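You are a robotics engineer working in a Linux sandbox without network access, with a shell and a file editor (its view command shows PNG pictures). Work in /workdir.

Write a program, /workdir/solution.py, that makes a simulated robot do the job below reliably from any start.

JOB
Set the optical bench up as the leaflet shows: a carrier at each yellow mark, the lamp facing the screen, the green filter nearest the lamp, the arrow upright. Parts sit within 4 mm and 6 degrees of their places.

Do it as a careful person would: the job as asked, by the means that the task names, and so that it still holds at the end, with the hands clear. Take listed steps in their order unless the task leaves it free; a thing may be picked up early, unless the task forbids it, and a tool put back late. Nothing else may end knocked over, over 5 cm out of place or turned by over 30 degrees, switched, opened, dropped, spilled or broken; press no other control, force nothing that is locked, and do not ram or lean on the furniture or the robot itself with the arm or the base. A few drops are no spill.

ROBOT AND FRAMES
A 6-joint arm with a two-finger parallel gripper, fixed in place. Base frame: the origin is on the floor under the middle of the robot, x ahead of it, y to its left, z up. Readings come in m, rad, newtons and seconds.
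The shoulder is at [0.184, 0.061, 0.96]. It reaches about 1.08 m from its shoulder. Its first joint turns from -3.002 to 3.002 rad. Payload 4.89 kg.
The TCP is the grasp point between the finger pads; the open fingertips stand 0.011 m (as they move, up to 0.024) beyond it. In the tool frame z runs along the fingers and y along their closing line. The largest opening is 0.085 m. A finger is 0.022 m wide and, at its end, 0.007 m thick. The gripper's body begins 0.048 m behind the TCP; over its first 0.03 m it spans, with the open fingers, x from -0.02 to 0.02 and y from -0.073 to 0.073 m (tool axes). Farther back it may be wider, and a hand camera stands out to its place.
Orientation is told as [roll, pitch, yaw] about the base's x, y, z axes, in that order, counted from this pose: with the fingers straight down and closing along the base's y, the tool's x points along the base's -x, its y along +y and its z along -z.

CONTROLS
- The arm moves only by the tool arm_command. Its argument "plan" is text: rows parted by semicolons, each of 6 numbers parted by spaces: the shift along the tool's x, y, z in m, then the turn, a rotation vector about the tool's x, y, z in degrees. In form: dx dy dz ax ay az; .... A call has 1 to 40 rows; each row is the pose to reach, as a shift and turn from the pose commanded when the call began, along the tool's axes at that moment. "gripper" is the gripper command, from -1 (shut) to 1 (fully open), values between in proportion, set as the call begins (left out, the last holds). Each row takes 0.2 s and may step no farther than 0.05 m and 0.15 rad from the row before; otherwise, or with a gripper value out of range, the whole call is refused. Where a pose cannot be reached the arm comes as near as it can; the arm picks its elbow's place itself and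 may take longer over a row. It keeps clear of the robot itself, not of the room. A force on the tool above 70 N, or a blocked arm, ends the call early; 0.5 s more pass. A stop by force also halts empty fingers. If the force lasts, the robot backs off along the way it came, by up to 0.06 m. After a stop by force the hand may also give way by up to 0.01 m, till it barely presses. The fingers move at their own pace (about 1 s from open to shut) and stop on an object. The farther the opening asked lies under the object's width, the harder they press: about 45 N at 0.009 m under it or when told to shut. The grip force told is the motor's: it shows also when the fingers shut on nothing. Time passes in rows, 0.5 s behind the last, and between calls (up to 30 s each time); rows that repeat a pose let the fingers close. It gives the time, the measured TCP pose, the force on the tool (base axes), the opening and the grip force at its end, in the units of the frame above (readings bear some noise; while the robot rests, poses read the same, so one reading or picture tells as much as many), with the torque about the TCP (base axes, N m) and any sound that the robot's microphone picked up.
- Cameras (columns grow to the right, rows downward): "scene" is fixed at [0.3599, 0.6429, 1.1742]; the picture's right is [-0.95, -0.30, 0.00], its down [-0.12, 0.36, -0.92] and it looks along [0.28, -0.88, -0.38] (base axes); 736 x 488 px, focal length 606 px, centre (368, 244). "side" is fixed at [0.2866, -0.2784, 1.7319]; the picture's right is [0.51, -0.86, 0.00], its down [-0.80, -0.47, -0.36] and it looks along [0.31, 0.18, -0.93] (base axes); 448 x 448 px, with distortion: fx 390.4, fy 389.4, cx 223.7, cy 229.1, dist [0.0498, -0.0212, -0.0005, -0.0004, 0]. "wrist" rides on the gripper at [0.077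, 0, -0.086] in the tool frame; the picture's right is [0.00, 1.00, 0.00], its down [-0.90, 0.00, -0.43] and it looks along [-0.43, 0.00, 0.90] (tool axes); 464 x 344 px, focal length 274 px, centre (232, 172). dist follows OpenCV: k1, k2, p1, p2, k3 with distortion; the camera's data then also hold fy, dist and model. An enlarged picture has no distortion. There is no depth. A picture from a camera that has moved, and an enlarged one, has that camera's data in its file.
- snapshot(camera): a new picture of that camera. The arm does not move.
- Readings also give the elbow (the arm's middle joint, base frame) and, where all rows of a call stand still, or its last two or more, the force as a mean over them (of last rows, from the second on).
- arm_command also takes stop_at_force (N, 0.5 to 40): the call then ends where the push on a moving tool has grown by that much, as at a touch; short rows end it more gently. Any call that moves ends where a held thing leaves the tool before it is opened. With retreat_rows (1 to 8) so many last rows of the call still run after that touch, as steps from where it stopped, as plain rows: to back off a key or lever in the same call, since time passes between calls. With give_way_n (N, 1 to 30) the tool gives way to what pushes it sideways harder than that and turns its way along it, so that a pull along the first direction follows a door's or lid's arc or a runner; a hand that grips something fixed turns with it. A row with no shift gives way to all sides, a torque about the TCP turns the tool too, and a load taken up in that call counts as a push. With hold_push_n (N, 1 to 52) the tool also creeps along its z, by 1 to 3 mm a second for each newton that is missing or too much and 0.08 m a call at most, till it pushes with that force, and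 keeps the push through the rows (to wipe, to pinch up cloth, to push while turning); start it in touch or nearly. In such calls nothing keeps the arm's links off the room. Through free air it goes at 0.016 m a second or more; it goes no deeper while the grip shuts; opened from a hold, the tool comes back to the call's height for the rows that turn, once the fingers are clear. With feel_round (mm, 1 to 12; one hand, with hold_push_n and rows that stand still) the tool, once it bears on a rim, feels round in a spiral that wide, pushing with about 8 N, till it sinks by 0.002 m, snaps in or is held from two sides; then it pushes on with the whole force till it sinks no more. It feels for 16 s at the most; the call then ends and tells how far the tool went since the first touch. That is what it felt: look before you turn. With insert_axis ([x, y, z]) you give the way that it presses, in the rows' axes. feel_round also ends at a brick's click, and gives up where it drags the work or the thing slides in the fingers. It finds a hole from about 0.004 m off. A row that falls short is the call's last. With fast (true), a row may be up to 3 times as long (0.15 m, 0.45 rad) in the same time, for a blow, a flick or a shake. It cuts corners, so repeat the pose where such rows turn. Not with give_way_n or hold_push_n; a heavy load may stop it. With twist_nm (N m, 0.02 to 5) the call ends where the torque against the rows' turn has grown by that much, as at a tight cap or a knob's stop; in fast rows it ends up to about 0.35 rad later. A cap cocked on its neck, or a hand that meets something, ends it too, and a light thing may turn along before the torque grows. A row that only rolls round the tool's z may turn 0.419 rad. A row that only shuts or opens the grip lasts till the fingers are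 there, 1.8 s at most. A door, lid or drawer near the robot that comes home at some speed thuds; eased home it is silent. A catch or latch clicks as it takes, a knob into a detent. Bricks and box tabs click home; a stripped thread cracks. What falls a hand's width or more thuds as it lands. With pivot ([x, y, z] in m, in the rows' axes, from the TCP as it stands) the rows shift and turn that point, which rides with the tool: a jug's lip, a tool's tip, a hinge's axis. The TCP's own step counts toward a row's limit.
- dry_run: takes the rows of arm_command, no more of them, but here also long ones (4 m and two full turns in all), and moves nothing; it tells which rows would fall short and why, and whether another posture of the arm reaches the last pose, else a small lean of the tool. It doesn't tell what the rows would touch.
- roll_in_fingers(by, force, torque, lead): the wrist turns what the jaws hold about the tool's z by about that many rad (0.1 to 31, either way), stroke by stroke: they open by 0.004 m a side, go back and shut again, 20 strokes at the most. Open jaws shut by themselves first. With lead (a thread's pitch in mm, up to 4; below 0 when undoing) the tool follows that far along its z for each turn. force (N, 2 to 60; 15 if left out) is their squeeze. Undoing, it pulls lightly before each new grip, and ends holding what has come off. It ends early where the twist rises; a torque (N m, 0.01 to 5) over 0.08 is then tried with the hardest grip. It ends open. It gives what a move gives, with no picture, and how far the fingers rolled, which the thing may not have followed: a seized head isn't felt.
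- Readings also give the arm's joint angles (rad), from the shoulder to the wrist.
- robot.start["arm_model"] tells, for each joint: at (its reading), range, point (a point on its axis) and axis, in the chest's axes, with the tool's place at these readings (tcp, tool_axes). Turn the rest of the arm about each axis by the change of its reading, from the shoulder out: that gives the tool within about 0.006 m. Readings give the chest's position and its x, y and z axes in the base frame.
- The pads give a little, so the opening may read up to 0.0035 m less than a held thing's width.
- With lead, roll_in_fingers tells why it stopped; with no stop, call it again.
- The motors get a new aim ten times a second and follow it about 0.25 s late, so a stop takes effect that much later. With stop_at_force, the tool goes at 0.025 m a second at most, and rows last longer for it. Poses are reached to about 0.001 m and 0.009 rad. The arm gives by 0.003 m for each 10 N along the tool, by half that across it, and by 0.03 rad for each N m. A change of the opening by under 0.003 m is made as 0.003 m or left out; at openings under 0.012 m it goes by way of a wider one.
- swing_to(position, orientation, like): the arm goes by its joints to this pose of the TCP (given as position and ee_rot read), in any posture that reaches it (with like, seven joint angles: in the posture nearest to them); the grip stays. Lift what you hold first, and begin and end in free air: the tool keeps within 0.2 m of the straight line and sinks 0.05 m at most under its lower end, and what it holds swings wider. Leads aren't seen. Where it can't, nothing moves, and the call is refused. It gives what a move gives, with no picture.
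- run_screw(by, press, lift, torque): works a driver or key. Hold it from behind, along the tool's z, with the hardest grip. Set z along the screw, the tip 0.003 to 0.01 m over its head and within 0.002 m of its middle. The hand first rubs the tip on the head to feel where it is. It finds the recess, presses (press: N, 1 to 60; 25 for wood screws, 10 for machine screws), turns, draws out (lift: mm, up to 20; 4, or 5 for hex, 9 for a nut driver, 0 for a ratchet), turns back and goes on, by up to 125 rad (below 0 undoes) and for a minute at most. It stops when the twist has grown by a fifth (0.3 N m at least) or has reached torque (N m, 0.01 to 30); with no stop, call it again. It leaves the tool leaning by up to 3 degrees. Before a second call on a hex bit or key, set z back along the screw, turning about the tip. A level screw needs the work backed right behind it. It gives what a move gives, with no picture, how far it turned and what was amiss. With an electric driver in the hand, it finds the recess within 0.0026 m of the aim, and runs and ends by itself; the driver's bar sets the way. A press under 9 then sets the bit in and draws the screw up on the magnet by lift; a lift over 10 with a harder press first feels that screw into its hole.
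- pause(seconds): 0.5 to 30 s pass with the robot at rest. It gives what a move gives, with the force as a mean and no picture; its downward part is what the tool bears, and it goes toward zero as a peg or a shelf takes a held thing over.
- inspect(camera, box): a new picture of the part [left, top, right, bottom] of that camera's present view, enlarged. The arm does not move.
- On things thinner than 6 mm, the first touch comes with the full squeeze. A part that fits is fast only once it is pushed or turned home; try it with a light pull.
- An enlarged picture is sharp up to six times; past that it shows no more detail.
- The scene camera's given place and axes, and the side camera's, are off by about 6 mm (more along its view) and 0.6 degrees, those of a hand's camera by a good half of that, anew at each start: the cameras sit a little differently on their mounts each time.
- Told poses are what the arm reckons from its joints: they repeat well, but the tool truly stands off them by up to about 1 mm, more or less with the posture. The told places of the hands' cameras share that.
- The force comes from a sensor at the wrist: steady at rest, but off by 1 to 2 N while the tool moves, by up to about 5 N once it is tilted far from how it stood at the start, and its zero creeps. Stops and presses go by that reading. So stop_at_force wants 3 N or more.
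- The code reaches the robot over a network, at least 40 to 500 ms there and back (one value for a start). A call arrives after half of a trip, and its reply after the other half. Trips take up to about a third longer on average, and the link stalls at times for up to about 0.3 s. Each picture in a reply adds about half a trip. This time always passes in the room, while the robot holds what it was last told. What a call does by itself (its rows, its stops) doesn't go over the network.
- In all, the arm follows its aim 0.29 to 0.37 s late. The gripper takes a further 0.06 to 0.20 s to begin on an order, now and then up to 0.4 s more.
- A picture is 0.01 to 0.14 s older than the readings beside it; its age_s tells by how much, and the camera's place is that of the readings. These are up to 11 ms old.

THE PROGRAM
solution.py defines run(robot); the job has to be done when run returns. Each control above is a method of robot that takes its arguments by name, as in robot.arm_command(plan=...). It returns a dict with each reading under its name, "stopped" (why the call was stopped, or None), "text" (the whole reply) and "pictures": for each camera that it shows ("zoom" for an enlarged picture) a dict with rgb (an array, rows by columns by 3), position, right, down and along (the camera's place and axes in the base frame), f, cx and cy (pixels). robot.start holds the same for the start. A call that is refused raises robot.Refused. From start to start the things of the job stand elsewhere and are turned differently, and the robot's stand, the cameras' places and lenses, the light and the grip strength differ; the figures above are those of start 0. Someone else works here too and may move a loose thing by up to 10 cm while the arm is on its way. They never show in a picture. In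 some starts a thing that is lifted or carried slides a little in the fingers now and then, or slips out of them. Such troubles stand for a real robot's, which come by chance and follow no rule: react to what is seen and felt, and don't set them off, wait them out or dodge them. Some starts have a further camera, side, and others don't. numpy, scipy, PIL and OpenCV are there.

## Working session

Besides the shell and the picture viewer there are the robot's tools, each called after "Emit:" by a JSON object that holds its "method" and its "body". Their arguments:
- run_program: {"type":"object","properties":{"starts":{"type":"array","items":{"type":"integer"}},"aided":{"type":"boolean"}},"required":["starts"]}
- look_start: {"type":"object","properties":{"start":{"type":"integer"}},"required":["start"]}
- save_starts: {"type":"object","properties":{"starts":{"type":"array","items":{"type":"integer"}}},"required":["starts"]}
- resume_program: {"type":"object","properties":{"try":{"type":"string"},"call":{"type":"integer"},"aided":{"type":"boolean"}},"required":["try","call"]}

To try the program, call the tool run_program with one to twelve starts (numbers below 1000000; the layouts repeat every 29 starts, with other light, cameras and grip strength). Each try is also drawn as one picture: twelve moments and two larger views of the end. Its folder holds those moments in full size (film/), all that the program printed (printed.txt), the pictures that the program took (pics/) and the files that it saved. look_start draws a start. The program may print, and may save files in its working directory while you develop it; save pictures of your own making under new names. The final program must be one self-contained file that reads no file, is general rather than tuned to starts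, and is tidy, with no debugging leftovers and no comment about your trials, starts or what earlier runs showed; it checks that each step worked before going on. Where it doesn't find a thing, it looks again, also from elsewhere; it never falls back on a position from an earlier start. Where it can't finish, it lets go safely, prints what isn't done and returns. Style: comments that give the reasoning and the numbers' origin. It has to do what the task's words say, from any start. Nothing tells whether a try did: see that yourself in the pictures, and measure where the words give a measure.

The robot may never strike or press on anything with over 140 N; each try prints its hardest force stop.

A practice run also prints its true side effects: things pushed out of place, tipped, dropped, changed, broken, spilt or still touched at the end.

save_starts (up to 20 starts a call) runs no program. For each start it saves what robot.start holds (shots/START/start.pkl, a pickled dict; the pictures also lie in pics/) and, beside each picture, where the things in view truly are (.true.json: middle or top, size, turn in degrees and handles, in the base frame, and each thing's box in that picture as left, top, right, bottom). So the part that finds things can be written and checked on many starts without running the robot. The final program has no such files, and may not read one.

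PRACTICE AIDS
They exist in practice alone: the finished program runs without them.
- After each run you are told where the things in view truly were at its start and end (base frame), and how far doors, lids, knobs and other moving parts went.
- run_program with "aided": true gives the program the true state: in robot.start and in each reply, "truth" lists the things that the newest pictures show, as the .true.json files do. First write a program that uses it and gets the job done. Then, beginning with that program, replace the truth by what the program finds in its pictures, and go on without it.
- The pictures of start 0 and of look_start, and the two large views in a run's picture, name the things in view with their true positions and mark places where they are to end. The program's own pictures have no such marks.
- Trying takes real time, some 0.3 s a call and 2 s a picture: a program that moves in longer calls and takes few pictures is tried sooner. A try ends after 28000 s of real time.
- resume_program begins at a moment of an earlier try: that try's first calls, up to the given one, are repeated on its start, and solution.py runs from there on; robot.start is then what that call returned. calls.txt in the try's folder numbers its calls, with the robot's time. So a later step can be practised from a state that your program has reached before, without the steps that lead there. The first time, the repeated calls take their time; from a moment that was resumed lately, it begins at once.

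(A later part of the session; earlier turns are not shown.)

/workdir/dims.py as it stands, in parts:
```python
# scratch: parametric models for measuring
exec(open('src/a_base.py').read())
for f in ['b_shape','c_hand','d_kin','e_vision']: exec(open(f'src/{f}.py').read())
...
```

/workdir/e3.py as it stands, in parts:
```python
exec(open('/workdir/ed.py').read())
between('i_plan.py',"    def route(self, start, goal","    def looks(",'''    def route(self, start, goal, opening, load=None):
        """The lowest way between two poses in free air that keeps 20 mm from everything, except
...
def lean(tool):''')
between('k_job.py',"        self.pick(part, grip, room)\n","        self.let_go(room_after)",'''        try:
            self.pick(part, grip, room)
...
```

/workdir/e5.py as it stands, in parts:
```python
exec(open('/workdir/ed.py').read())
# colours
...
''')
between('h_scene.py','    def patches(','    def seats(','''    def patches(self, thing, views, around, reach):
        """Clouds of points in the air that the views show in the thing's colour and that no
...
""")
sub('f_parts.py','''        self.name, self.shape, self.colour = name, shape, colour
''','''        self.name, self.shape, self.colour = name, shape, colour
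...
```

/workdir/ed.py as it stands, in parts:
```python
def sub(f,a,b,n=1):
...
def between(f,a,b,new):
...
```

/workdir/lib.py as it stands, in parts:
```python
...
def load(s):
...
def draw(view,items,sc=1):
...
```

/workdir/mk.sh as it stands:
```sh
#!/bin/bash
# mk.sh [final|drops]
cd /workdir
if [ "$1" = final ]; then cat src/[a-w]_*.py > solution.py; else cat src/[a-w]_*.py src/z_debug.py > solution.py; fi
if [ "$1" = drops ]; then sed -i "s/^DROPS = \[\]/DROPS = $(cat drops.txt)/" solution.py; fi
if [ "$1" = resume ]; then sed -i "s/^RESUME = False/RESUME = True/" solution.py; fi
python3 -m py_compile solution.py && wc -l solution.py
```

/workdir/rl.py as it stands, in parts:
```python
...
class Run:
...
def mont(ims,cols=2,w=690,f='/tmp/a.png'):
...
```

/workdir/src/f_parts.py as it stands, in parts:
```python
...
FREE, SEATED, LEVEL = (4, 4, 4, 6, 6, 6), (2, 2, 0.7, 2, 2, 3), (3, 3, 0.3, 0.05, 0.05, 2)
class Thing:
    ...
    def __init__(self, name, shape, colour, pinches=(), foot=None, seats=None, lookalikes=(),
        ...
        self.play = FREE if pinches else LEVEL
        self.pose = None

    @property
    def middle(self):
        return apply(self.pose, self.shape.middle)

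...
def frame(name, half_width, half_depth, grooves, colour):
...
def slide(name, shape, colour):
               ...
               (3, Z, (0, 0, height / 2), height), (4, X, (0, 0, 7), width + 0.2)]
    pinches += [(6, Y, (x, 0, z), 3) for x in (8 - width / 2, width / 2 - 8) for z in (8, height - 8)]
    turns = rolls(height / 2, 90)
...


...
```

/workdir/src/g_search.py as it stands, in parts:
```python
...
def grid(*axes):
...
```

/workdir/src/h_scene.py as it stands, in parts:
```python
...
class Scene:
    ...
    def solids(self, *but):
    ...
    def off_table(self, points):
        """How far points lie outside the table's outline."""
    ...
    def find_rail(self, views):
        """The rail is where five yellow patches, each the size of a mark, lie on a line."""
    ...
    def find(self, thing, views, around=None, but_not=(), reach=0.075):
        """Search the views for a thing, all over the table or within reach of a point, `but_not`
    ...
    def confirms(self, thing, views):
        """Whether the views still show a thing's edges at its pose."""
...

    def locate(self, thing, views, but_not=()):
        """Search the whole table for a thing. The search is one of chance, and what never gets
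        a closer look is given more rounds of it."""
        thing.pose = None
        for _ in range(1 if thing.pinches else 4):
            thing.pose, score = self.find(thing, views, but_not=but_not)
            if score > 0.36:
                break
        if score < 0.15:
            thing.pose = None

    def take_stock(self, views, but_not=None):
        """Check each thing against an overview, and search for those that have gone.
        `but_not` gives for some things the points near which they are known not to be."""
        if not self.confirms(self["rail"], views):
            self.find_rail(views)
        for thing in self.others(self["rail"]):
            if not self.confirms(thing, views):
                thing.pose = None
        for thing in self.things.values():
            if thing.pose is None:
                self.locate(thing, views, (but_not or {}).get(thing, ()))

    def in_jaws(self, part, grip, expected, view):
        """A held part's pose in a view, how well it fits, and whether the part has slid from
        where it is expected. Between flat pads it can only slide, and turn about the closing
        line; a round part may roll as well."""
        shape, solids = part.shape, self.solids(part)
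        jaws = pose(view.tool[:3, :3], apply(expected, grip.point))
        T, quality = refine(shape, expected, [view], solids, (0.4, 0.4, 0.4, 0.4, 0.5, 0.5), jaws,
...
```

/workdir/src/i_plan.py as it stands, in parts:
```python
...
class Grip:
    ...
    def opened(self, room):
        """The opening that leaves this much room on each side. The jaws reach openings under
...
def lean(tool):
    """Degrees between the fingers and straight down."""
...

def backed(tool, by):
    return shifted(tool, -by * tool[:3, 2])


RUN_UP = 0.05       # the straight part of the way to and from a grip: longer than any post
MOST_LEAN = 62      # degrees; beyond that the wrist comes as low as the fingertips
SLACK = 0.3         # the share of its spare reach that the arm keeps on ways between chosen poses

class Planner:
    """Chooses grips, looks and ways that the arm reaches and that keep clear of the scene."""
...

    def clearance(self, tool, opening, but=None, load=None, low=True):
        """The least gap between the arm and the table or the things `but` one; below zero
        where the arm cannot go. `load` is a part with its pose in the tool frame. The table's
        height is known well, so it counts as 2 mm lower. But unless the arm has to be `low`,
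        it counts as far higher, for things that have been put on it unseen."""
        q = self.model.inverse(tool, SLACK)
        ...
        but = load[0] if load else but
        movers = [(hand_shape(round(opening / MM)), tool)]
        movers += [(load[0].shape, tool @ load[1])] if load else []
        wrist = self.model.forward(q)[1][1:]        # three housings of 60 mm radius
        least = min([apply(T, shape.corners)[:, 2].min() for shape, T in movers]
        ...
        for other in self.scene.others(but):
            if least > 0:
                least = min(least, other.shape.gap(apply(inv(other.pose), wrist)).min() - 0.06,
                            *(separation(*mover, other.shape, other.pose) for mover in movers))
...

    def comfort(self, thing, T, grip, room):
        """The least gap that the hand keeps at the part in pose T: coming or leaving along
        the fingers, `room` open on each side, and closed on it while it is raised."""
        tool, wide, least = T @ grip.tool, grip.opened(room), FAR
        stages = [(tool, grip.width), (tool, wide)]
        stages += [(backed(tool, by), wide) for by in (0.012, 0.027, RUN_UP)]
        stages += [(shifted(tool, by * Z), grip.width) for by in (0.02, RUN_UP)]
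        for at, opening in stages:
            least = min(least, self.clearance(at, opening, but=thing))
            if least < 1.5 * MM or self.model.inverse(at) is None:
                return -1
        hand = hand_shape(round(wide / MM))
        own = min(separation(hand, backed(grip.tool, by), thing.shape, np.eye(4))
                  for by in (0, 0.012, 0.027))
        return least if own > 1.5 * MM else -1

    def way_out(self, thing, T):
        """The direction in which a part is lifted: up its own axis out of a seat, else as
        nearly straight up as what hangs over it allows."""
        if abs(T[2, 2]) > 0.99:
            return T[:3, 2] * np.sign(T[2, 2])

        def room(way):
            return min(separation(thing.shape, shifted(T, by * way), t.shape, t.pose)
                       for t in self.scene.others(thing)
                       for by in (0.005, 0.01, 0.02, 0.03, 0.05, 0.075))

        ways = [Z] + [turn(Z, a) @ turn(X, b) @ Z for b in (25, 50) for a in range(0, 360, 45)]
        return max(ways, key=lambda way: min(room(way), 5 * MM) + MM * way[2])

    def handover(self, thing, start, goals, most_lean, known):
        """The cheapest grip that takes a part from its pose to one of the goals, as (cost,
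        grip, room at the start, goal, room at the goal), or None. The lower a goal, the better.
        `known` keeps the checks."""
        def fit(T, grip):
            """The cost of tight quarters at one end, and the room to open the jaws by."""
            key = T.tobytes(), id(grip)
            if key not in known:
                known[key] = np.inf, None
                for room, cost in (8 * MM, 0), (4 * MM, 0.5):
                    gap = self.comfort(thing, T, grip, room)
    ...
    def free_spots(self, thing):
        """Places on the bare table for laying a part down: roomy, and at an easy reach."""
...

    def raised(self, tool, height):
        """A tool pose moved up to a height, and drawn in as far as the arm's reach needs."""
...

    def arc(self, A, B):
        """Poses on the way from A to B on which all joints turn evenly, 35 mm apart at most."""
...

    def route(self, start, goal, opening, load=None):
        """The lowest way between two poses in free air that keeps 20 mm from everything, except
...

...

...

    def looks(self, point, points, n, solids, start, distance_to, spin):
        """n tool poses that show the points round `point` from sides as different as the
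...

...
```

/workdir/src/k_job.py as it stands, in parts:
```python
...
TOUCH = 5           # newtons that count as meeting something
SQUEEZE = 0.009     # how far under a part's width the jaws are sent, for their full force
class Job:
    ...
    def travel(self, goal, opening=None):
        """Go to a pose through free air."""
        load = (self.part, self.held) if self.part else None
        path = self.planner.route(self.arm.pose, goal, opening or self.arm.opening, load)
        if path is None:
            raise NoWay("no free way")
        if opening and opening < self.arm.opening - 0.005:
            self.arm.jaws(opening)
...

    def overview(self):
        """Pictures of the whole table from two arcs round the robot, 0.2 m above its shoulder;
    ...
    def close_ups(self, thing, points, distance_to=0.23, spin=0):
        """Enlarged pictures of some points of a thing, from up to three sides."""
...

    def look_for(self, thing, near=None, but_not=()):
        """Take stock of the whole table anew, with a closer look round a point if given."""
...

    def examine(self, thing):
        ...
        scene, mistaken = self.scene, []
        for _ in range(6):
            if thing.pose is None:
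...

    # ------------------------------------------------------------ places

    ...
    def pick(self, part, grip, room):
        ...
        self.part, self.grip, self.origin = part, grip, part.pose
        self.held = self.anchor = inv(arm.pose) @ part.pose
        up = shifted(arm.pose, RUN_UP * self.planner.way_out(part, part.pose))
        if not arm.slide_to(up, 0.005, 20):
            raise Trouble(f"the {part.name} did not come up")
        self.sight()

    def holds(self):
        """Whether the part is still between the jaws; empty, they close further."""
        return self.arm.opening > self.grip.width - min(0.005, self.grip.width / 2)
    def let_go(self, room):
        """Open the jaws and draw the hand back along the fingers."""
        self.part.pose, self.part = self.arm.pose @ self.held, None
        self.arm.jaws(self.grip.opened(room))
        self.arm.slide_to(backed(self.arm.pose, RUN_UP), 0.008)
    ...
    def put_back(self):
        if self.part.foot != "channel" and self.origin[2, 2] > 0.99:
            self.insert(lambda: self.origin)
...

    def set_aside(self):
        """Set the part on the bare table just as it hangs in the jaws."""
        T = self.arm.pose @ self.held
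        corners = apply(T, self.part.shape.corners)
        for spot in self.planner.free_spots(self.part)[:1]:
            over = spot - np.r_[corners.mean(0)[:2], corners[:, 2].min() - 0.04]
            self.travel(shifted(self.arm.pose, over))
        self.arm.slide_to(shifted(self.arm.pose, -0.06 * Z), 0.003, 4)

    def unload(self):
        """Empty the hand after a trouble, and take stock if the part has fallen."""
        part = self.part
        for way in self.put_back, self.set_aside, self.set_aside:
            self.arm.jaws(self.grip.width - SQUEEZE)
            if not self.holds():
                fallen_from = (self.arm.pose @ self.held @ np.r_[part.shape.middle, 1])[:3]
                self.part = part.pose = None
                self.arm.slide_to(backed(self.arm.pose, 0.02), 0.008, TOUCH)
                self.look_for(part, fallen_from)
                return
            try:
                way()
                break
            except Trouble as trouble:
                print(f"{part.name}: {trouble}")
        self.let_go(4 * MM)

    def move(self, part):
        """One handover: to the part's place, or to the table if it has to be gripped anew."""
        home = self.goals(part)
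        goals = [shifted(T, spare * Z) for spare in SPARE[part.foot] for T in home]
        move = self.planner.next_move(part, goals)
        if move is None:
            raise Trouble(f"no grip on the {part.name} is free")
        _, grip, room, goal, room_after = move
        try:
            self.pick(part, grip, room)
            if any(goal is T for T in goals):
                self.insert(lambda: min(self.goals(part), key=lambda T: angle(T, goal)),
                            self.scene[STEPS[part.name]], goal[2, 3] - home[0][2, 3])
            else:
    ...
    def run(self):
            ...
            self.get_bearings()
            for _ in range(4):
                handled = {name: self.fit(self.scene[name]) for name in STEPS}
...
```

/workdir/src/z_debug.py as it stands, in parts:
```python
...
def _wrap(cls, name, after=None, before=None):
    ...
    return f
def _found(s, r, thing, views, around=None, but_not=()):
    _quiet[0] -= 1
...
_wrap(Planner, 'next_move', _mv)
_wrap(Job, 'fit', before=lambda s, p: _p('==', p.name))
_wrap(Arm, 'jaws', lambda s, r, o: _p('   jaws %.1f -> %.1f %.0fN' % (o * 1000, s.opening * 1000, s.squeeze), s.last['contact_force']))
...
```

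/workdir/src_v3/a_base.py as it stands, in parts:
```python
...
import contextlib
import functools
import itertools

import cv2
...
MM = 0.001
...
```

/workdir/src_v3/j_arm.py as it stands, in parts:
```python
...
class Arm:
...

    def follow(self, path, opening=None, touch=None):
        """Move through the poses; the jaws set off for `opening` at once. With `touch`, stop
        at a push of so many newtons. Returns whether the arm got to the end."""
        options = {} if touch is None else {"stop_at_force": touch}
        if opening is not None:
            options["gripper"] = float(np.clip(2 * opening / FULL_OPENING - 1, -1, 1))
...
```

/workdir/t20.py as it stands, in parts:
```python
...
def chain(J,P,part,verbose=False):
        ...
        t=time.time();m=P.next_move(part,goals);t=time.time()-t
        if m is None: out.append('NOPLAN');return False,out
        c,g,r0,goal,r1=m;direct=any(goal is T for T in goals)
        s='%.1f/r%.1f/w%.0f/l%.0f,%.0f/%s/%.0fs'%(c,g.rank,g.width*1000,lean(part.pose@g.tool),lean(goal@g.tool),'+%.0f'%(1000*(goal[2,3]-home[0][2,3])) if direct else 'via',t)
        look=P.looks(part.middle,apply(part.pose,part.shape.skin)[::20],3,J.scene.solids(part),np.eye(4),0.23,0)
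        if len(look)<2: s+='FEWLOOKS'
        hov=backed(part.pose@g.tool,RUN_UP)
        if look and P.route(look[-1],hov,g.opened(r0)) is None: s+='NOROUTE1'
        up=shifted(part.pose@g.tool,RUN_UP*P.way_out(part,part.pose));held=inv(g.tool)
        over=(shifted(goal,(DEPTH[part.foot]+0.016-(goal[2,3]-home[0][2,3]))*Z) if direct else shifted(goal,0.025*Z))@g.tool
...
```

```bash
cd /workdir && cp -r src src_v4 && cat > e6.py <<'EOF'
exec(open('/workdir/ed.py').read())
sub('a_base.py','import functools\n','import functools\nimport heapq\n')
# ---- local search
sub('f_parts.py','''        self.pose = None

    @property
    def middle''','''        self.pose = None
        self.trace = None       # a point near which it was last known to be

    @property
    def middle''')
between('h_scene.py','    def locate(self','    def in_jaws','''    def locate(self, thing, views, but_not=()):
        """Search the whole table for a thing, and harder round its trace: what falls may come
        to lie anyhow. The search is one of chance, and what never gets a closer look is given
        more rounds of it."""
        thing.pose = None
        for _ in range(1 if thing.pinches else 4):
            thing.pose, score = self.find(thing, views, but_not=but_not)
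            if score > 0.36:
                break
        if thing.trace is not None and score < 0.5:
            far, thing.pose = thing.pose, None
            near, likelier = self.find(thing, views, thing.trace, but_not, reach=0.15)
            thing.pose, score = max((far, score), (near, 1.3 * likelier), key=lambda fit: fit[1])
        if score < 0.15:
            thing.pose = None

    def take_stock(self, views, but_not=None):
        """Check each thing against an overview, and search for those that have gone.
        `but_not` gives for some things the points near which they are known not to be."""
        if not self.confirms(self["rail"], views):
            self.find_rail(views)
        for thing in self.others(self["rail"]):
            if not self.confirms(thing, views):
                thing.pose = None
        for thing in self.things.values():
            if thing.pose is None:
                self.locate(thing, views, (but_not or {}).get(thing, ()))

''')
between('k_job.py','    def look_for(self','    # ------------------------------------------------------------ places','''    def look_for(self, thing, but_not=()):
        """Take stock of the whole table anew. A thing that is missing gets a closer look round
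        its trace, from other sides each time."""
        views, self.doubts = self.overview(), False
        if thing.pose is None and thing.trace is not None:
            patch = grid(*(thing.trace[:2, None] + np.linspace(-0.1, 0.1, 5)), [self.scene.height])
            views += self.close_ups(thing, patch.reshape(-1, 3), 0.3, 60 * (self.laps % 3 - 1))
        self.scene.take_stock(views, {thing: but_not})

    def examine(self, thing):
        """Measure a part's pose from close by. If it is not there, look for it all over."""
        scene, mistaken = self.scene, []
        for _ in range(6):
            if thing.pose is None:
                self.look_for(thing, mistaken)
            if thing.pose is None:
                continue
            expected = thing.middle
            if thing.trace is None:
                thing.trace = expected
            views = self.close_ups(thing, apply(thing.pose, thing.shape.skin))
            T, score = scene.find(thing, views, expected) if len(views) > 1 else (None, 0)
            if score < 0.22:
                thing.pose = None
                mistaken.append(expected)
                continue
            thing.pose, quality = refine(thing.shape, T, views, scene.solids(thing), FREE,
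                                         blurs=(0.6, 0.4, 0.3))
            if np.linalg.norm(thing.middle - expected) > 0.02:
                self.look_for(thing)        # someone has been here, and may have moved more
            elif quality > 0.5:
                thing.trace = thing.middle
                return
            else:
                thing.pose = None
        raise Trouble(f"the {thing.name} is not to be found")

''')
sub('k_job.py','''        self.part.pose, self.part = self.arm.pose @ self.held, None
''','''        part, self.part = self.part, None
        part.pose = self.arm.pose @ self.held
        part.trace = part.middle
''')
between('k_job.py','    def set_aside(self','    def move(self','''    def set_aside(self):
        """Set the part down just as it hangs in the jaws: on the bare table, if a way is free."""
        arm = self.arm
        corners = apply(arm.pose @ self.held, self.part.shape.corners)
        foot = np.r_[corners.mean(0)[:2], corners[:, 2].min()]
        for spot in self.planner.free_spots(self.part):
            with contextlib.suppress(NoWay):
                self.travel(shifted(arm.pose, spot + 0.04 * Z - foot))
                break
        lowest = apply(arm.pose @ self.held, self.part.shape.corners)[:, 2].min()
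        arm.slide_to(shifted(arm.pose, (self.scene.height - 0.02 - lowest) * Z), 0.003, 4)

    def unload(self):
        """Empty the hand after a trouble."""
        part = self.part
        for way in self.put_back, self.set_aside, self.set_aside:
            self.arm.jaws(self.grip.width - SQUEEZE)
            if not self.holds():
                part.trace = apply(self.arm.pose @ self.held, part.shape.middle)
                part.trace[2] = self.scene.height + 0.03
                self.part = part.pose = None
                self.doubts = True
                self.arm.slide_to(backed(self.arm.pose, 0.02), 0.008, TOUCH)
                return
            try:
                way()
                break
            except Trouble as trouble:
                print(f"{part.name}: {trouble}")
        self.let_go(4 * MM)

    def drag(self, part):
        """Draw a part that no grip reaches into the open, with the shut fingertips on it."""
        arm, plan = self.arm, self.planner.drag(part)
        if plan is None:
            raise Trouble(f"no grip on the {part.name} is free")
        tool, shift = plan
        self.travel(backed(tool, RUN_UP), 0)
        self.doubts = True      # it may shove other things
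        arm.slide_to(backed(tool, 0.008), 0.005, TOUCH)
        if not arm.slide_to(backed(tool, -0.008), 0.001, 3):
            start = arm.pose
            arm.follow(line(start, shifted(start, shift), 0.003), push=4)
            part.pose = shifted(part.pose, (arm.pose - start)[:3, 3])
            part.trace = part.middle
        arm.slide_to(backed(arm.pose, RUN_UP), 0.008)

''')
sub('k_job.py','''        if move is None:
            raise Trouble(f"no grip on the {part.name} is free")
        _, grip''','''        if move is None:
            self.drag(part)
            return
        _, grip''')
sub('k_job.py','''        up = shifted(arm.pose, RUN_UP * self.planner.way_out(part, part.pose))
        if not arm.slide_to(up, 0.005, 20):
''','''        if not arm.follow(way_out, touch=20):
''')
sub('k_job.py','''        self.held = self.anchor = inv(arm.pose) @ part.pose
''','''        self.held = self.anchor = inv(arm.pose) @ part.pose
        # An upright part may stand in a seat, which it leaves along its own axis.
        way_out = line(arm.pose, shifted(arm.pose, RUN_UP * Z), 0.005)
        if upright(part.pose):
            way_out = line(arm.pose, shifted(arm.pose, RUN_UP * part.pose[:3, 2]), 0.005)
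        else:
            way_out = self.planner.escape(arm.pose, arm.opening, (part, self.held)) or way_out
''')
sub('k_job.py','''if self.part.foot != "channel" and self.origin[2, 2] > 0.99:''','''if self.part.foot != "channel" and upright(self.origin):''')
# ---- arm
sub('j_arm.py','''    def follow(self, path, opening=None, touch=None):
        """Move through the poses; the jaws set off for `opening` at once. With `touch`, stop
        at a push of so many newtons. Returns whether the arm got to the end."""
        options = {} if touch is None else {"stop_at_force": touch}
''','''    def follow(self, path, opening=None, touch=None, push=None):
        """Move through the poses; the jaws set off for `opening` at once. With `touch`, stop
        at so many newtons; with `push`, keep up so many along the fingers. Returns whether the
        arm got to the end."""
        options = {name: newtons for name, newtons
                   in [("stop_at_force", touch), ("hold_push_n", push)] if newtons}
''')
sub('k_job.py','''        path = self.planner.route(self.arm.pose, goal, opening or self.arm.opening, load)
        if path is None:
            raise NoWay("no free way")
        if opening and opening < self.arm.opening - 0.005:''','''        opening_then = self.arm.opening if opening is None else opening
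        path = self.planner.route(self.arm.pose, goal, opening_then, load)
        if path is None:
            raise NoWay("no free way")
        if opening_then < self.arm.opening - 0.005:''')
# ---- planner
sub('i_plan.py','''def backed(tool, by):''','''def upright(T):
    return T[2, 2] > 0.99


def backed(tool, by):''')
sub('i_plan.py','''    def clearance(self, tool''','''    @staticmethod
    def movers(tool, opening, load):
        """The hand and its load, a part with its pose in the tool frame, as shapes with poses."""
        hand = hand_shape(round(max(opening, 0) / MM)), tool
        return [hand, (load[0].shape, tool @ load[1])] if load else [hand]

    def clearance(self, tool''')
sub('i_plan.py','''        where the arm cannot go. `load` is a part with its pose in the tool frame. The table's
        height is known well, so it counts as 2 mm lower. But unless the arm has to be `low`,
        it counts as far higher, for things that have been put on it unseen."""''','''        where the arm cannot go. The table's height is known well, so it counts as 2 mm lower.
        But unless the arm has to be `low`, it counts as far higher, for things that have been
        put on it unseen."""''')
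sub('i_plan.py','''        movers = [(hand_shape(round(opening / MM)), tool)]
        movers += [(load[0].shape, tool @ load[1])] if load else []
''','''        movers = self.movers(tool, opening, load)
''')
sub('i_plan.py','''            if least > 0:
                least = min(least, other''','''            if least > -3 * MM:
                least = min(least, other''')
between('i_plan.py','    def comfort(self','    def handover(self','''    def comfort(self, thing, T, grip, room):
        """The least gap that the hand keeps at the part in pose T: coming or leaving along
        the fingers, `room` open on each side, and closed on it while it is raised from a seat.
        A part that lies somewhere must have a way out."""
        tool, wide, least = T @ grip.tool, grip.opened(room), FAR
        lying = T is thing.pose and not upright(T)
        stages = [(tool, grip.width), (tool, wide)]
        stages += [(backed(tool, by), wide) for by in (0.012, 0.027, RUN_UP)]
        stages += [(shifted(tool, by * Z), grip.width) for by in (0.02, RUN_UP) if not lying]
        for at, opening in stages:
            least = min(least, self.clearance(at, opening, but=thing))
            if least < 1.5 * MM or self.model.inverse(at) is None:
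                return -1
        hand = hand_shape(round(wide / MM))
        own = min(separation(hand, backed(grip.tool, by), thing.shape, np.eye(4))
                  for by in (0, 0.012, 0.027))
        if own < 1.5 * MM or lying and not self.escape(tool, grip.width, (thing, inv(grip.tool))):
            return -1
        return least

    def escape(self, tool, opening, load=None):
        """Poses on a way up from tight quarters, without turning, till hand and load are above
        the tallest part; or None. It is a best-first search of a 6 mm lattice, in which a gap
        under 5 mm counts as a detour, and the gap may not shrink at first and has to grow."""
        step = 6 * MM
        lowest = min(apply(T, shape.corners)[:, 2].min()
                     for shape, T in self.movers(tool, opening, load))
        top = max(1, (self.scene.height + TALLEST + 0.02 - lowest) / step)
        first = np.clip(self.clearance(tool, opening, load=load), -2 * MM, 0)
        queue, seen = [(0, 0, [(0, 0, 0)])], set()
        while queue and len(seen) < 800:
            _, cost, way = heapq.heappop(queue)
            if way[-1] in seen:
                continue
            seen.add(way[-1])
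            offset = step * np.array(way[-1])
            gap = self.clearance(shifted(tool, offset), opening, load=load)
            if way[1:] and gap < min(2 * MM, first - MM + 0.1 * np.linalg.norm(offset)):
                continue
            if way[-1][2] >= top:
                return [shifted(tool, step * np.array(cell)) for cell in way[1:]]
            for move in itertools.product((-1, 0, 1), (-1, 0, 1), (0, 1)):
                cell = tuple(a + b for a, b in zip(way[-1], move))
                then = cost + np.linalg.norm(move) + 4 * max(0, 1 - gap / (5 * MM))
                heapq.heappush(queue, (then - 3 * cell[2], then, way + [cell]))
        return None

''')
sub('i_plan.py','''SLACK = 0.3 ''','''TALLEST = 0.145     # the top of the screen at its place, over the table
SLACK = 0.3 ''')
sub('i_plan.py','''    def raised(self, tool''','''    def drag(self, thing):
        """How to draw a slide that lies face up as far into the open as it goes without meeting
        anything: the shut tool's pose on its face, and the level shift. Or None."""
        shape, T, others = thing.shape, thing.pose, self.scene.others(thing)
        if thing.foot != "plate" or abs(T[2, 1]) < 0.7:
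            return None

        def gap(shift):
            return min(separation(shape, shifted(T, shift), t.shape, t.pose) for t in others)

        def merit(shift):
            """Room round the slide's middle, and little way for it."""
            middle = thing.middle[None] + shift
            room = min(0.07, *(t.shape.gap(apply(inv(t.pose), middle))[0] for t in others))
            return room - 0.1 * np.linalg.norm(shift)

        shifts, now = [], min(gap(0 * X), 0)
        for way in turn_about_z(range(0, 360, 5)) @ X:
            for shift in np.arange(0.005, 0.25, 0.005)[:, None] * way:
                if gap(shift) < now - 1.5 * MM or self.scene.off_table(thing.middle + shift) > -0.05:
                    break
                shifts += [shift] if np.linalg.norm(shift) > 0.012 else []
        face = np.sign(T[2, 1]) * shape.high[1] * Y
        points = sorted(grid([-0.016, 0, 0.016], [0], [-0.018, 0, 0.018]).reshape(-1, 3),
                        key=np.linalg.norm)
        hands = [turn(Z, a) @ turn(X, tilt) @ turn(Z, yaw - a) @ DOWN for tilt in (0, 15, 30)
                 for a in range(0, 360, 45)[:8 if tilt else 1] for yaw in range(0, 360, 30)]
        for shift in sorted(shifts, key=merit)[:-60:-6]:
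            for point, R in itertools.product(points, hands):
                tool = pose(R, apply(T, shape.middle + face + point) - fingertip(0) * R[:, 2])
                stages = [backed(tool, by) for by in (0, 0.025, RUN_UP)]
                stages += line(tool, shifted(tool, shift), 0.015)
                if all(self.clearance(at, 0, but=thing) > 2 * MM for at in stages):
                    return tool, shift
        return None

    def raised(self, tool'''.replace('turn_about_z(range(0, 360, 5)) @ X','(turn(Z, a) @ X for a in range(0, 360, 5))'))
between('i_plan.py','    def route(self','    def looks(self','''    def hop(self, start, goal, opening, load):
        """The lowest way up, across and down between two poses that keeps 20 mm from
        everything, except near its ends. Or None."""
        gap = functools.partial(self.clearance, opening=opening, load=load, low=False)
        ends = [(T, max(gap(T), 0)) for T in (start, goal)]

        def clear(T):
            need = min([0.02] + [room - MM + 0.25 * distance(T, end) for end, room in ends])
            return need <= 0 or gap(T) >= need

        low, high = sorted([start[2, 3], goal[2, 3]])
        for height in low, *(high + np.arange(0, 0.25, 0.025)):
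            A, B = self.raised(start, height), self.raised(goal, height)
            if A is None or B is None:
                continue
            # The arm lags its aim and would cut the corners: a repeated pose lets it catch up.
            up = line(start, A, 0.035) + [A] if distance(start, A) > MM else []
            down = [B] + line(B, goal, 0.025) if distance(B, goal) > MM else []
            path = up + self.arc(A, B) + down
            if all(map(clear, path)):
                return path
        return None

    def route(self, start, goal, opening, load=None):
        """A way between two poses: a hop, if need be from and to the open air above them."""
        path = self.hop(start, goal, opening, load)
        if path is None:
            out, back = (self.escape(T, opening, load) for T in (start, goal))
            across = out and back and self.hop(out[-1], back[-1], opening, load)
            path = across and out + across + back[::-1] + [goal]
        return path

''')
sub('f_parts.py','''    pinches += [(6, Y, (x, 0, z), 3)''','''    pinches += [(4.5, X, (0, 0, z), width + 0.2) for z in (17, height - 18)]
    pinches += [(4.5, Z, (x, 0, height / 2), height) for x in (11 - width / 2, width / 2 - 11)]
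    pinches += [(6, Y, (x, 0, z), 3)''')
sub('z_debug.py','around=None, but_not=()):','around=None, but_not=(), reach=0):')
sub('z_debug.py',"_wrap(Job, 'fit',","""_wrap(Planner, 'drag', lambda s, r, t: _p('  DRAG', r and (_fmt(r[0]), (r[1] * 1000).round(0))))
_wrap(Job, 'fit',""")
EOF
python3 e6.py && ./mk.sh && python3 - <<'EOF'
import re
s=open('/workdir/t20.py').read()
s=s.replace("up=shifted(part.pose@g.tool,RUN_UP*P.way_out(part,part.pose));held=inv(g.tool)","held=inv(g.tool);up=shifted(part.pose@g.tool,RUN_UP*Z) if upright(part.pose) else P.escape(part.pose@g.tool,g.width,(part,held))[-1]")
s=s.replace("if m is None: out.append('NOPLAN');return False,out","""if m is None:
            t=time.time();dr=P.drag(part)
            if dr is None: out.append('NOPLAN %.0fs'%(time.time()-t));return False,out
            out.append('drag %.0f lean %.0f %.0fs'%(1000*np.linalg.norm(dr[1]),lean(dr[0]),time.time()-t));part.pose=shifted(part.pose,dr[1])
            if P.route(P.raised(pose(DOWN,[0.5,0,1.0]),1.0),backed(dr[0],RUN_UP),0) is None: out.append('NOROUTE0')
            continue""").replace("range(4):","range(6):")
open('/workdir/t20.py','w').write(s)
EOF
export OMP_NUM_THREADS=1 OPENBLAS_NUM_THREADS=1; (timeout 560 python3 t20.py 1 3 013_start313 > /tmp/o1 2>&1 &  timeout 560 python3 t20.py 2 3 013_start307 > /tmp/o2 2>&1; wait); cat /tmp/o1 /tmp/o2 | cut -c1-200
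```

```text
2261 solution.py
#### 013_start313
carrier 1     ok  ['0.7/r0.6/w22/l1,0/+0/1s']
carrier 2     ok  ['0.7/r0.6/w22/l1,0/+0/1s']
carrier 3     ok  ['0.7/r0.6/w22/l1,0/+0/1s']
   drop up [ 0.  -0.9 -0.4] near 25 r 0.65 ok  ['2.1/r2.0/w36/l2,2/via/10s', '8.8/r2.8/w22/l58,52/+0/10s']
   drop up [ 0.   0.9 -0.4] near 25 r 0.72 ok  ['2.1/r2.0/w36/l2,2/via/10s', '8.8/r2.8/w22/l58,52/+0/10s']
   drop up [ 1.   0.  -0.3] near 9 r 0.67 ok  ['1.7/r1.2/w22/l16,16/via/24s', '7.4/r1.8/w22/l46,60/+0/0s']
carrier 4     ok  ['0.6/r0.6/w22/l1,0/+0/1s']
carrier 5     ok  ['0.7/r0.6/w22/l2,0/+0/1s']
   drop up [-0.  0. -1.] near 18 r 0.82 ok  ['4.6/r2.0/w36/l38,32/via/11s', '8.7/r2.8/w22/l51,60/+0/10s']
   drop up [-0.  0. -1.] near 6 r 0.87 ok  ['6.1/r3.8/w36/l38,32/via/12s', '8.7/r2.8/w22/l51,60/+0/11s']
   drop up [-1.   0.  -0.3] near 12 r 0.84 ok  ['3.4/r3.0/w40/l9,9/via/24s', '7.4/r1.8/w22/l46,60/via/12s', '0.6/r0.6/w22/l0,0/+0/0s']
lamp          BAD ['NOPLAN 0s']
   drop up [ 0. -1.  0.] near 3 r 0.85 ok  ['2.1/r2.0/w42/l8,8/via/5s', '11.4/r6.8/w42/l45,48/via/5s', '2.7/r0.0/w62/l38,38/+0/0s']
   drop up [1.  0.  0.3] near 17 r 0.90 ok  ['1.7/r0.6/w62/l23,23/via/5s', '2.6/r0.0/w62/l38,38/+0/0s']
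   drop up [ 0. -1.  0.] near 3 r 0.77 ok  ['6.2/r2.0/w42/l38,52/+0/1s']
double frame  ok  ['5.6/r1.8/w59/l45,45/+0/5s']
   drop up [-1.  0.  0.] near 4 r 0.62 ok  ['9.6/r5.8/w44/l45,45/via/25s', '5.6/r1.8/w59/l45,45/+0/2s']
   drop up [0.8 0.  0.6] near 25 r 0.71 ok  ['7.3/r6.0/w28/l30,23/+0/1s']
   drop up [-0.  0. -1.] near 25 r 0.59 ok  ['5.5/r1.8/w59/l45,45/via/24s', '5.5/r1.8/w59/l45,45/+0/1s']
single frame  ok  ['0.0/r0.0/w59/l1,0/+0/2s']
   drop up [0.8 0.  0.6] near 7 r 0.77 ok  ['7.3/r6.0/w12/l30,23/+0/3s']
   drop up [0.8 0.  0.6] near 9 r 0.86 ok  ['7.4/r6.0/w12/l30,23/+0/3s']
   drop up [-1.  0.  0.] near 6 r 0.82 ok  ['4.0/r4.0/w44/l0,0/via/28s', '9.8/r6.0/w12/l45,45/+0/26s']
lens          ok  ['4.0/r0.0/w56/l1,0/+0/3s']
   drop up [0.9 0.  0.4] near 8 r 0.84 ok  ['7.2/r5.0/w12/l30,38/+0/1s']
   drop up [-0.9  0.   0.4] near 9 r 0.85 ok  ['8.6/r5.0/w12/l8,60/+0/11s']
   drop up [0.9 0.  0.4] near 25 r 0.68 ok  ['7.2/r5.0/w12/l30,38/+0/1s']
wide frame    ok  ['1.5/r1.5/w8/l0,0/+0/2s']
   drop up [-1.  0.  0.] near 19 r 0.72 ok  ['11.3/r6.0/w12/l30,60/+0/24s']
   drop up [1. 0. 0.] near 25 r 0.68 ok  ['9.8/r6.0/w12/l45,45/+0/15s']
   drop up [1. 0. 0.] near 10 r 0.68 ok  ['11.1/r6.4/w44/l45,45/via/21s', '8.7/r3.9/w8/l45,45/+0/17s']
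filter        ok  ['6.3/r0.6/w50/l44,45/+8/3s']
   drop up [0. 1. 0.] near 6 r 0.83 ok  ['7.8/r5.4/w56/l0,0/via/24s', '7.7/r2.4/w50/l60,30/+0/2s']
   drop up [ 0. -1.  0.] near 6 r 0.91 ok  ['5.2/r2.4/w50/l15,15/via/15s', '7.7/r2.4/w50/l52,38/+0/2s']
   drop up [0. 1. 0.] near 7 r 0.83 ok  ['7.7/r5.4/w56/l0,0/via/26s', '7.7/r2.4/w50/l60,30/+0/1s']
arrow         ok  ['1.9/r1.8/w50/l1,0/+0/3s']
   drop up [ 0. -1.  0.] near 12 r 0.91 ok  ['5.1/r2.4/w50/l15,15/via/20s', '7.7/r2.4/w50/l52,38/+0/2s']
   drop up [0. 1. 0.] near 7 r 0.81 ok  ['9.6/r6.9/w50/l15,15/via/23s', '8.7/r2.4/w50/l37,52/+0/16s']
#### 013_start307
carrier 1     ok  ['0.7/r0.6/w22/l1,0/+0/1s']
carrier 2     ok  ['0.7/r0.6/w22/l1,0/+0/1s']
carrier 3     ok  ['0.7/r0.6/w22/l1,0/+0/1s']
   drop up [ 0.   0.9 -0.4] near 21 r 0.59 ok  ['2.0/r2.0/w36/l2,2/via/9s', '8.7/r2.8/w22/l51,60/+0/10s']
   drop up [0. 0. 1.] near 25 r 0.51 ok  ['0.7/r0.6/w22/l0,0/+0/0s']
   drop up [ 0.  -0.9 -0.4] near 22 r 0.59 ok  ['2.1/r2.0/w36/l2,2/via/10s', '8.7/r2.8/w22/l51,60/+0/11s']
carrier 4     ok  ['0.6/r0.6/w22/l0,0/+0/1s']
carrier 5     ok  ['0.7/r0.6/w22/l1,0/+0/1s']
   drop up [-0.  0. -1.] near 21 r 0.81 ok  ['6.1/r3.0/w40/l37,36/via/12s', '7.4/r1.8/w22/l46,60/+0/0s']
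   drop up [-0.  0. -1.] near 21 r 0.63 ok  ['6.1/r3.0/w40/l38,36/via/13s', '7.4/r1.8/w22/l46,60/+0/0s']
   drop up [ 0.  -0.9 -0.4] near 25 r 0.70 ok  ['9.7/r2.8/w22/l51,60/+0/8s']
lamp          ok  ['0.3/r0.0/w62/l9,15/via/5s', '2.6/r0.0/w62/l38,38/+0/0s']
   drop up [-1.   0.   0.3] near 12 r 0.57 ok  ['6.7/r0.0/w62/l29,45/+0/0s']
   drop up [0. 1. 0.] near 12 r 0.83 ok  ['2.5/r2.0/w10/l15,15/via/3s', '5.9/r2.0/w42/l45,45/+0/0s']
   drop up [1.  0.  0.3] near 8 r 0.67 ok  ['2.7/r0.0/w62/l38,38/+0/0s']
double frame  ok  ['0.9/r0.6/w59/l1,0/via/17s', '5.6/r1.8/w59/l45,45/+0/1s']
   drop up [0. 1. 0.] near 25 r 0.47 ok  ['0.6/r0.6/w59/l0,0/via/17s', '5.6/r1.8/w59/l45,45/+0/2s']
   drop up [-1.  0.  0.] near 25 r 0.42 ok  ['9.8/r6.0/w28/l45,45/+0/18s']
   drop up [-1.  0.  0.] near 22 r 0.40 ok  ['9.8/r6.0/w28/l45,45/+0/17s']
single frame  ok  ['0.0/r0.0/w59/l1,0/+0/2s']
   drop up [ 0. -1.  0.] near 10 r 0.65 ok  ['7.2/r2.4/w59/l45,45/+0/2s']
   drop up [-0.8  0.   0.6] near 5 r 0.69 ok  ['7.3/r6.0/w12/l30,23/+0/0s']
   drop up [1. 0. 0.] near 2 r 0.55 ok  ['9.8/r6.0/w12/l45,45/+0/22s']
lens          ok  ['1.0/r0.0/w56/l22,22/+0/3s']
   drop up [ 0. -1.  0.] near 18 r 0.68 ok  ['7.2/r2.4/w56/l45,45/+0/2s']
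   drop up [0. 1. 0.] near 10 r 0.67 ok  ['2.6/r1.8/w56/l0,0/via/13s', '7.2/r2.4/w56/l45,45/+0/0s']
   drop up [0.9 0.  0.4] near 15 r 0.72 ok  ['8.4/r5.0/w12/l8,60/+0/11s']
wide frame    ok  ['1.5/r1.5/w8/l1,0/+0/2s']
   drop up [0.6 0.  0.8] near 25 r 0.56 ok  ['6.2/r1.5/w8/l40,0/+0/1s']
   drop up [-1.  0.  0.] near 10 r 0.60 ok  ['9.8/r6.0/w12/l45,45/+0/18s']
   drop up [0.6 0.  0.8] near 15 r 0.52 ok  ['6.8/r6.0/w12/l17,23/+0/2s']
filter        ok  ['1.9/r1.8/w50/l1,0/+0/3s']
   drop up [ 0. -1.  0.] near 3 r 0.72 ok  ['8.6/r5.4/w56/l23,23/via/24s', '8.2/r2.4/w50/l45,45/+0/14s']
   drop up [0. 1. 0.] near 3 r 0.74 ok  ['8.2/r5.4/w56/l15,15/via/24s', '8.2/r2.4/w50/l45,45/+0/13s']
   drop up [ 0. -1.  0.] near 20 r 0.55 ok  ['7.7/r2.4/w50/l60,30/+0/2s']
arrow         ok  ['1.9/r1.8/w50/l3,0/+0/4s']
   drop up [ 0. -1.  0.] near 24 r 0.89 BAD ['NOPLAN 32s']
   drop up [0. 1. 0.] near 1 r 0.72 ok  ['8.1/r5.4/w56/l15,15/via/45s', '7.8/r2.4/w50/l60,30/+0/2s']
   drop up [ 0. -1.  0.] near 25 r 0.69 ok  ['4.7/r2.4/w50/l0,0/via/28s', '7.7/r2.4/w50/l52,38/+0/1s']
aperture      ok  ['1.9/r1.8/w50/l2,0/+0/4s']
   drop up [0. 1. 0.] near 4 r 0.77 ok  ['9.5/r6.9/w50/l8,8/via/25s', '8.2/r2.4/w50/l52,38/+0/16s']
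```

```bash
cd /workdir && export OMP_NUM_THREADS=1 OPENBLAS_NUM_THREADS=1; grep -n "lamp" runs/013_start313/log.txt | head -12 | cut -c1-200; cat > t24.py <<'EOF'
exec(open('t20.py').read().split("rng=np.random")[0])
R=Run('runs/013_start313');S=first_scene(R);K=Kinematics(R.log[-1]['start']);P=Planner(K,S);J=Job.__new__(Job);J.scene=S
t=S['lamp'];print(t.middle,t.pose, [(o.name,separation(t.shape,t.pose,o.shape,o.pose)) for o in S.others(t) if separation(t.shape,t.pose,o.shape,o.pose)<0.02], apply(t.pose,t.shape.corners)[:,2].min()-S.height)
R=Run('runs/013_start307');S=first_scene(R)
for t in S.others(): print(t.name,t.middle)
print(S['rail'].pose)
EOF
python3 t24.py
```

```text
15:  95.2|  66   find lamp v14 0.40 ([0.9559, -0.0344, 0.757], 77)
118: 405.3| 113 == lamp
119: 416.8| 114   find lamp v81 0.65 ([0.9554, -0.0342, 0.7575], 79)
120: 416.8| 114    fit lamp v81 q 0.78 d [-0.1 -0.   0.5] [-0.3  1.4 -0.1]
126: 439.2| 120    fit lamp v85 q 0.86 d [-0.1 -0.1  0.3] [ 0.  -0.1  0.1]
127: 442.8| 120    fit lamp v86 q 0.83 d [-0.  -0.   0.1] [ 0.  -0.1  0.2]
134: 478.9| 123   find lamp v91 0.66 ([0.6896, 0.2505, 0.7562], 74)
135: 478.9| 124    fit lamp v91 q 0.76 d [-0.  0. -0.] [ 0.   0.  -0.1]
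141: 499.0| 125    fit lamp v95 q 0.88 d [ 0.3 -0.1  0.2] [-0.  -0.1  0.3]
142: 502.7| 125    fit lamp v96 q 0.85 d [-0.2  0.1  0.2] [-0.  -0.1 -0.1]
153: 539.0| 130   find lamp v102 0.84 ([0.8014, -0.0205, 0.8279], 2)
154: 539.0| 130    fit lamp v102 q 0.85 d [ 0.7 -0.   0. ] [-0.  -2.  -0.1]
[ 0.9559 -0.0344  0.757 ] [[-0.2274  0.1894  0.9552  0.914 ]
 [ 0.0105 -0.9804  0.1969 -0.042 ]
 [ 0.9737  0.0548  0.221   0.7473]
 [ 0.      0.      0.      1.    ]] [('long holder', np.float64(-0.01186412917880092))] -0.0013481217030387738
leaflet [ 0.931  -0.2563  0.8727]
rack [ 0.769  -0.3943  0.7494]
long holder [0.7586 0.0292 0.7525]
short holder [ 0.5352 -0.0037  0.7525]
arrow [ 0.7769 -0.2603  0.7722]
screen [ 0.7706 -0.355   0.7746]
filter [ 0.7624 -0.5297  0.772 ]
aperture [ 0.7649 -0.4499  0.772 ]
single frame [0.7629 0.1206 0.7843]
lens [ 0.7547 -0.0611  0.7925]
double frame [0.4462 0.1092 0.7537]
lamp [0.819  0.0276 0.7648]
wide frame [0.5299 0.0522 0.7844]
carrier 1 [ 0.55   -0.1981  0.7616]
carrier 2 [ 0.4885 -0.2677  0.7621]
carrier 3 [ 0.5015 -0.3501  0.7604]
carrier 4 [ 0.5146 -0.4557  0.762 ]
carrier 5 [ 0.6007 -0.4865  0.7617]
rail [ 0.6462 -0.1757  0.7591]
[[-0.0313  0.9995 -0.0041  0.6503]
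 [-0.9995 -0.0313 -0.0005 -0.1759]
 [-0.0006  0.0041  1.      0.7407]
 [ 0.      0.      0.      1.    ]]
```

```bash
cd /workdir && export OMP_NUM_THREADS=1 OPENBLAS_NUM_THREADS=1; ls runs/013_start313; grep -n "holder" runs/013_start313/log.txt | head -12 | cut -c1-200; cat > t24.py <<'EOF'
exec(open('t20.py').read().split("rng=np.random")[0])
R=Run('runs/013_start313');S=R.scene(85)
for t in S.others(): print(t.name,t.middle, np.degrees(np.arctan2(t.pose[1,0],t.pose[0,0])).round())
mont([draw(R.view(n),[(t.shape,t.pose) for t in S.others()]) for n in (79,80,81,10)])
EOF
python3 t24.py
```

```text
calls.txt
film
film.png
log.pkl
log.txt
pics
printed.txt
solution.py
6:  95.2|  23   find long holder v14 0.47 ([0.9079, -0.0157, 0.7525], 0)
7:  95.2|  25   find short holder v14 0.48 ([0.6688, -0.1065, 0.7524], 0)
268: 952.5| 170   gone short holder
269: 952.5| 174   find short holder v185 0.57 ([0.6732, -0.1147, 0.7527], 0)
leaflet [ 1.0979 -0.313   0.8726] -90.0
rack [ 0.9315 -0.3979  0.749 ] -84.0
long holder [ 0.9079 -0.0157  0.7525] 87.0
short holder [ 0.6688 -0.1065  0.7524] 68.0
arrow [ 0.9162 -0.2639  0.7716] -84.0
screen [ 0.9268 -0.3584  0.774 ] -84.0
filter [ 0.9483 -0.5324  0.7715] -84.0
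aperture [ 0.9359 -0.4521  0.7715] -84.0
single frame [0.9122 0.0761 0.7847] 87.0
lens [ 0.904  -0.1054  0.7925] 88.0
double frame [0.682  0.0914 0.7551] 15.0
lamp [ 0.9553 -0.0342  0.758 ] -179.0
wide frame [ 0.6899 -0.0549  0.784 ] 68.0
carrier 1 [ 0.8014 -0.0186  0.7842] 91.0
carrier 2 [ 0.8033 -0.0988  0.7845] -89.0
carrier 3 [ 0.8056 -0.1788  0.7842] -88.0
carrier 4 [ 0.8073 -0.2484  0.784 ] 92.0
carrier 5 [ 0.8106 -0.3981  0.7844] 91.0
rail [ 0.8023 -0.2181  0.7588] -89.0
```

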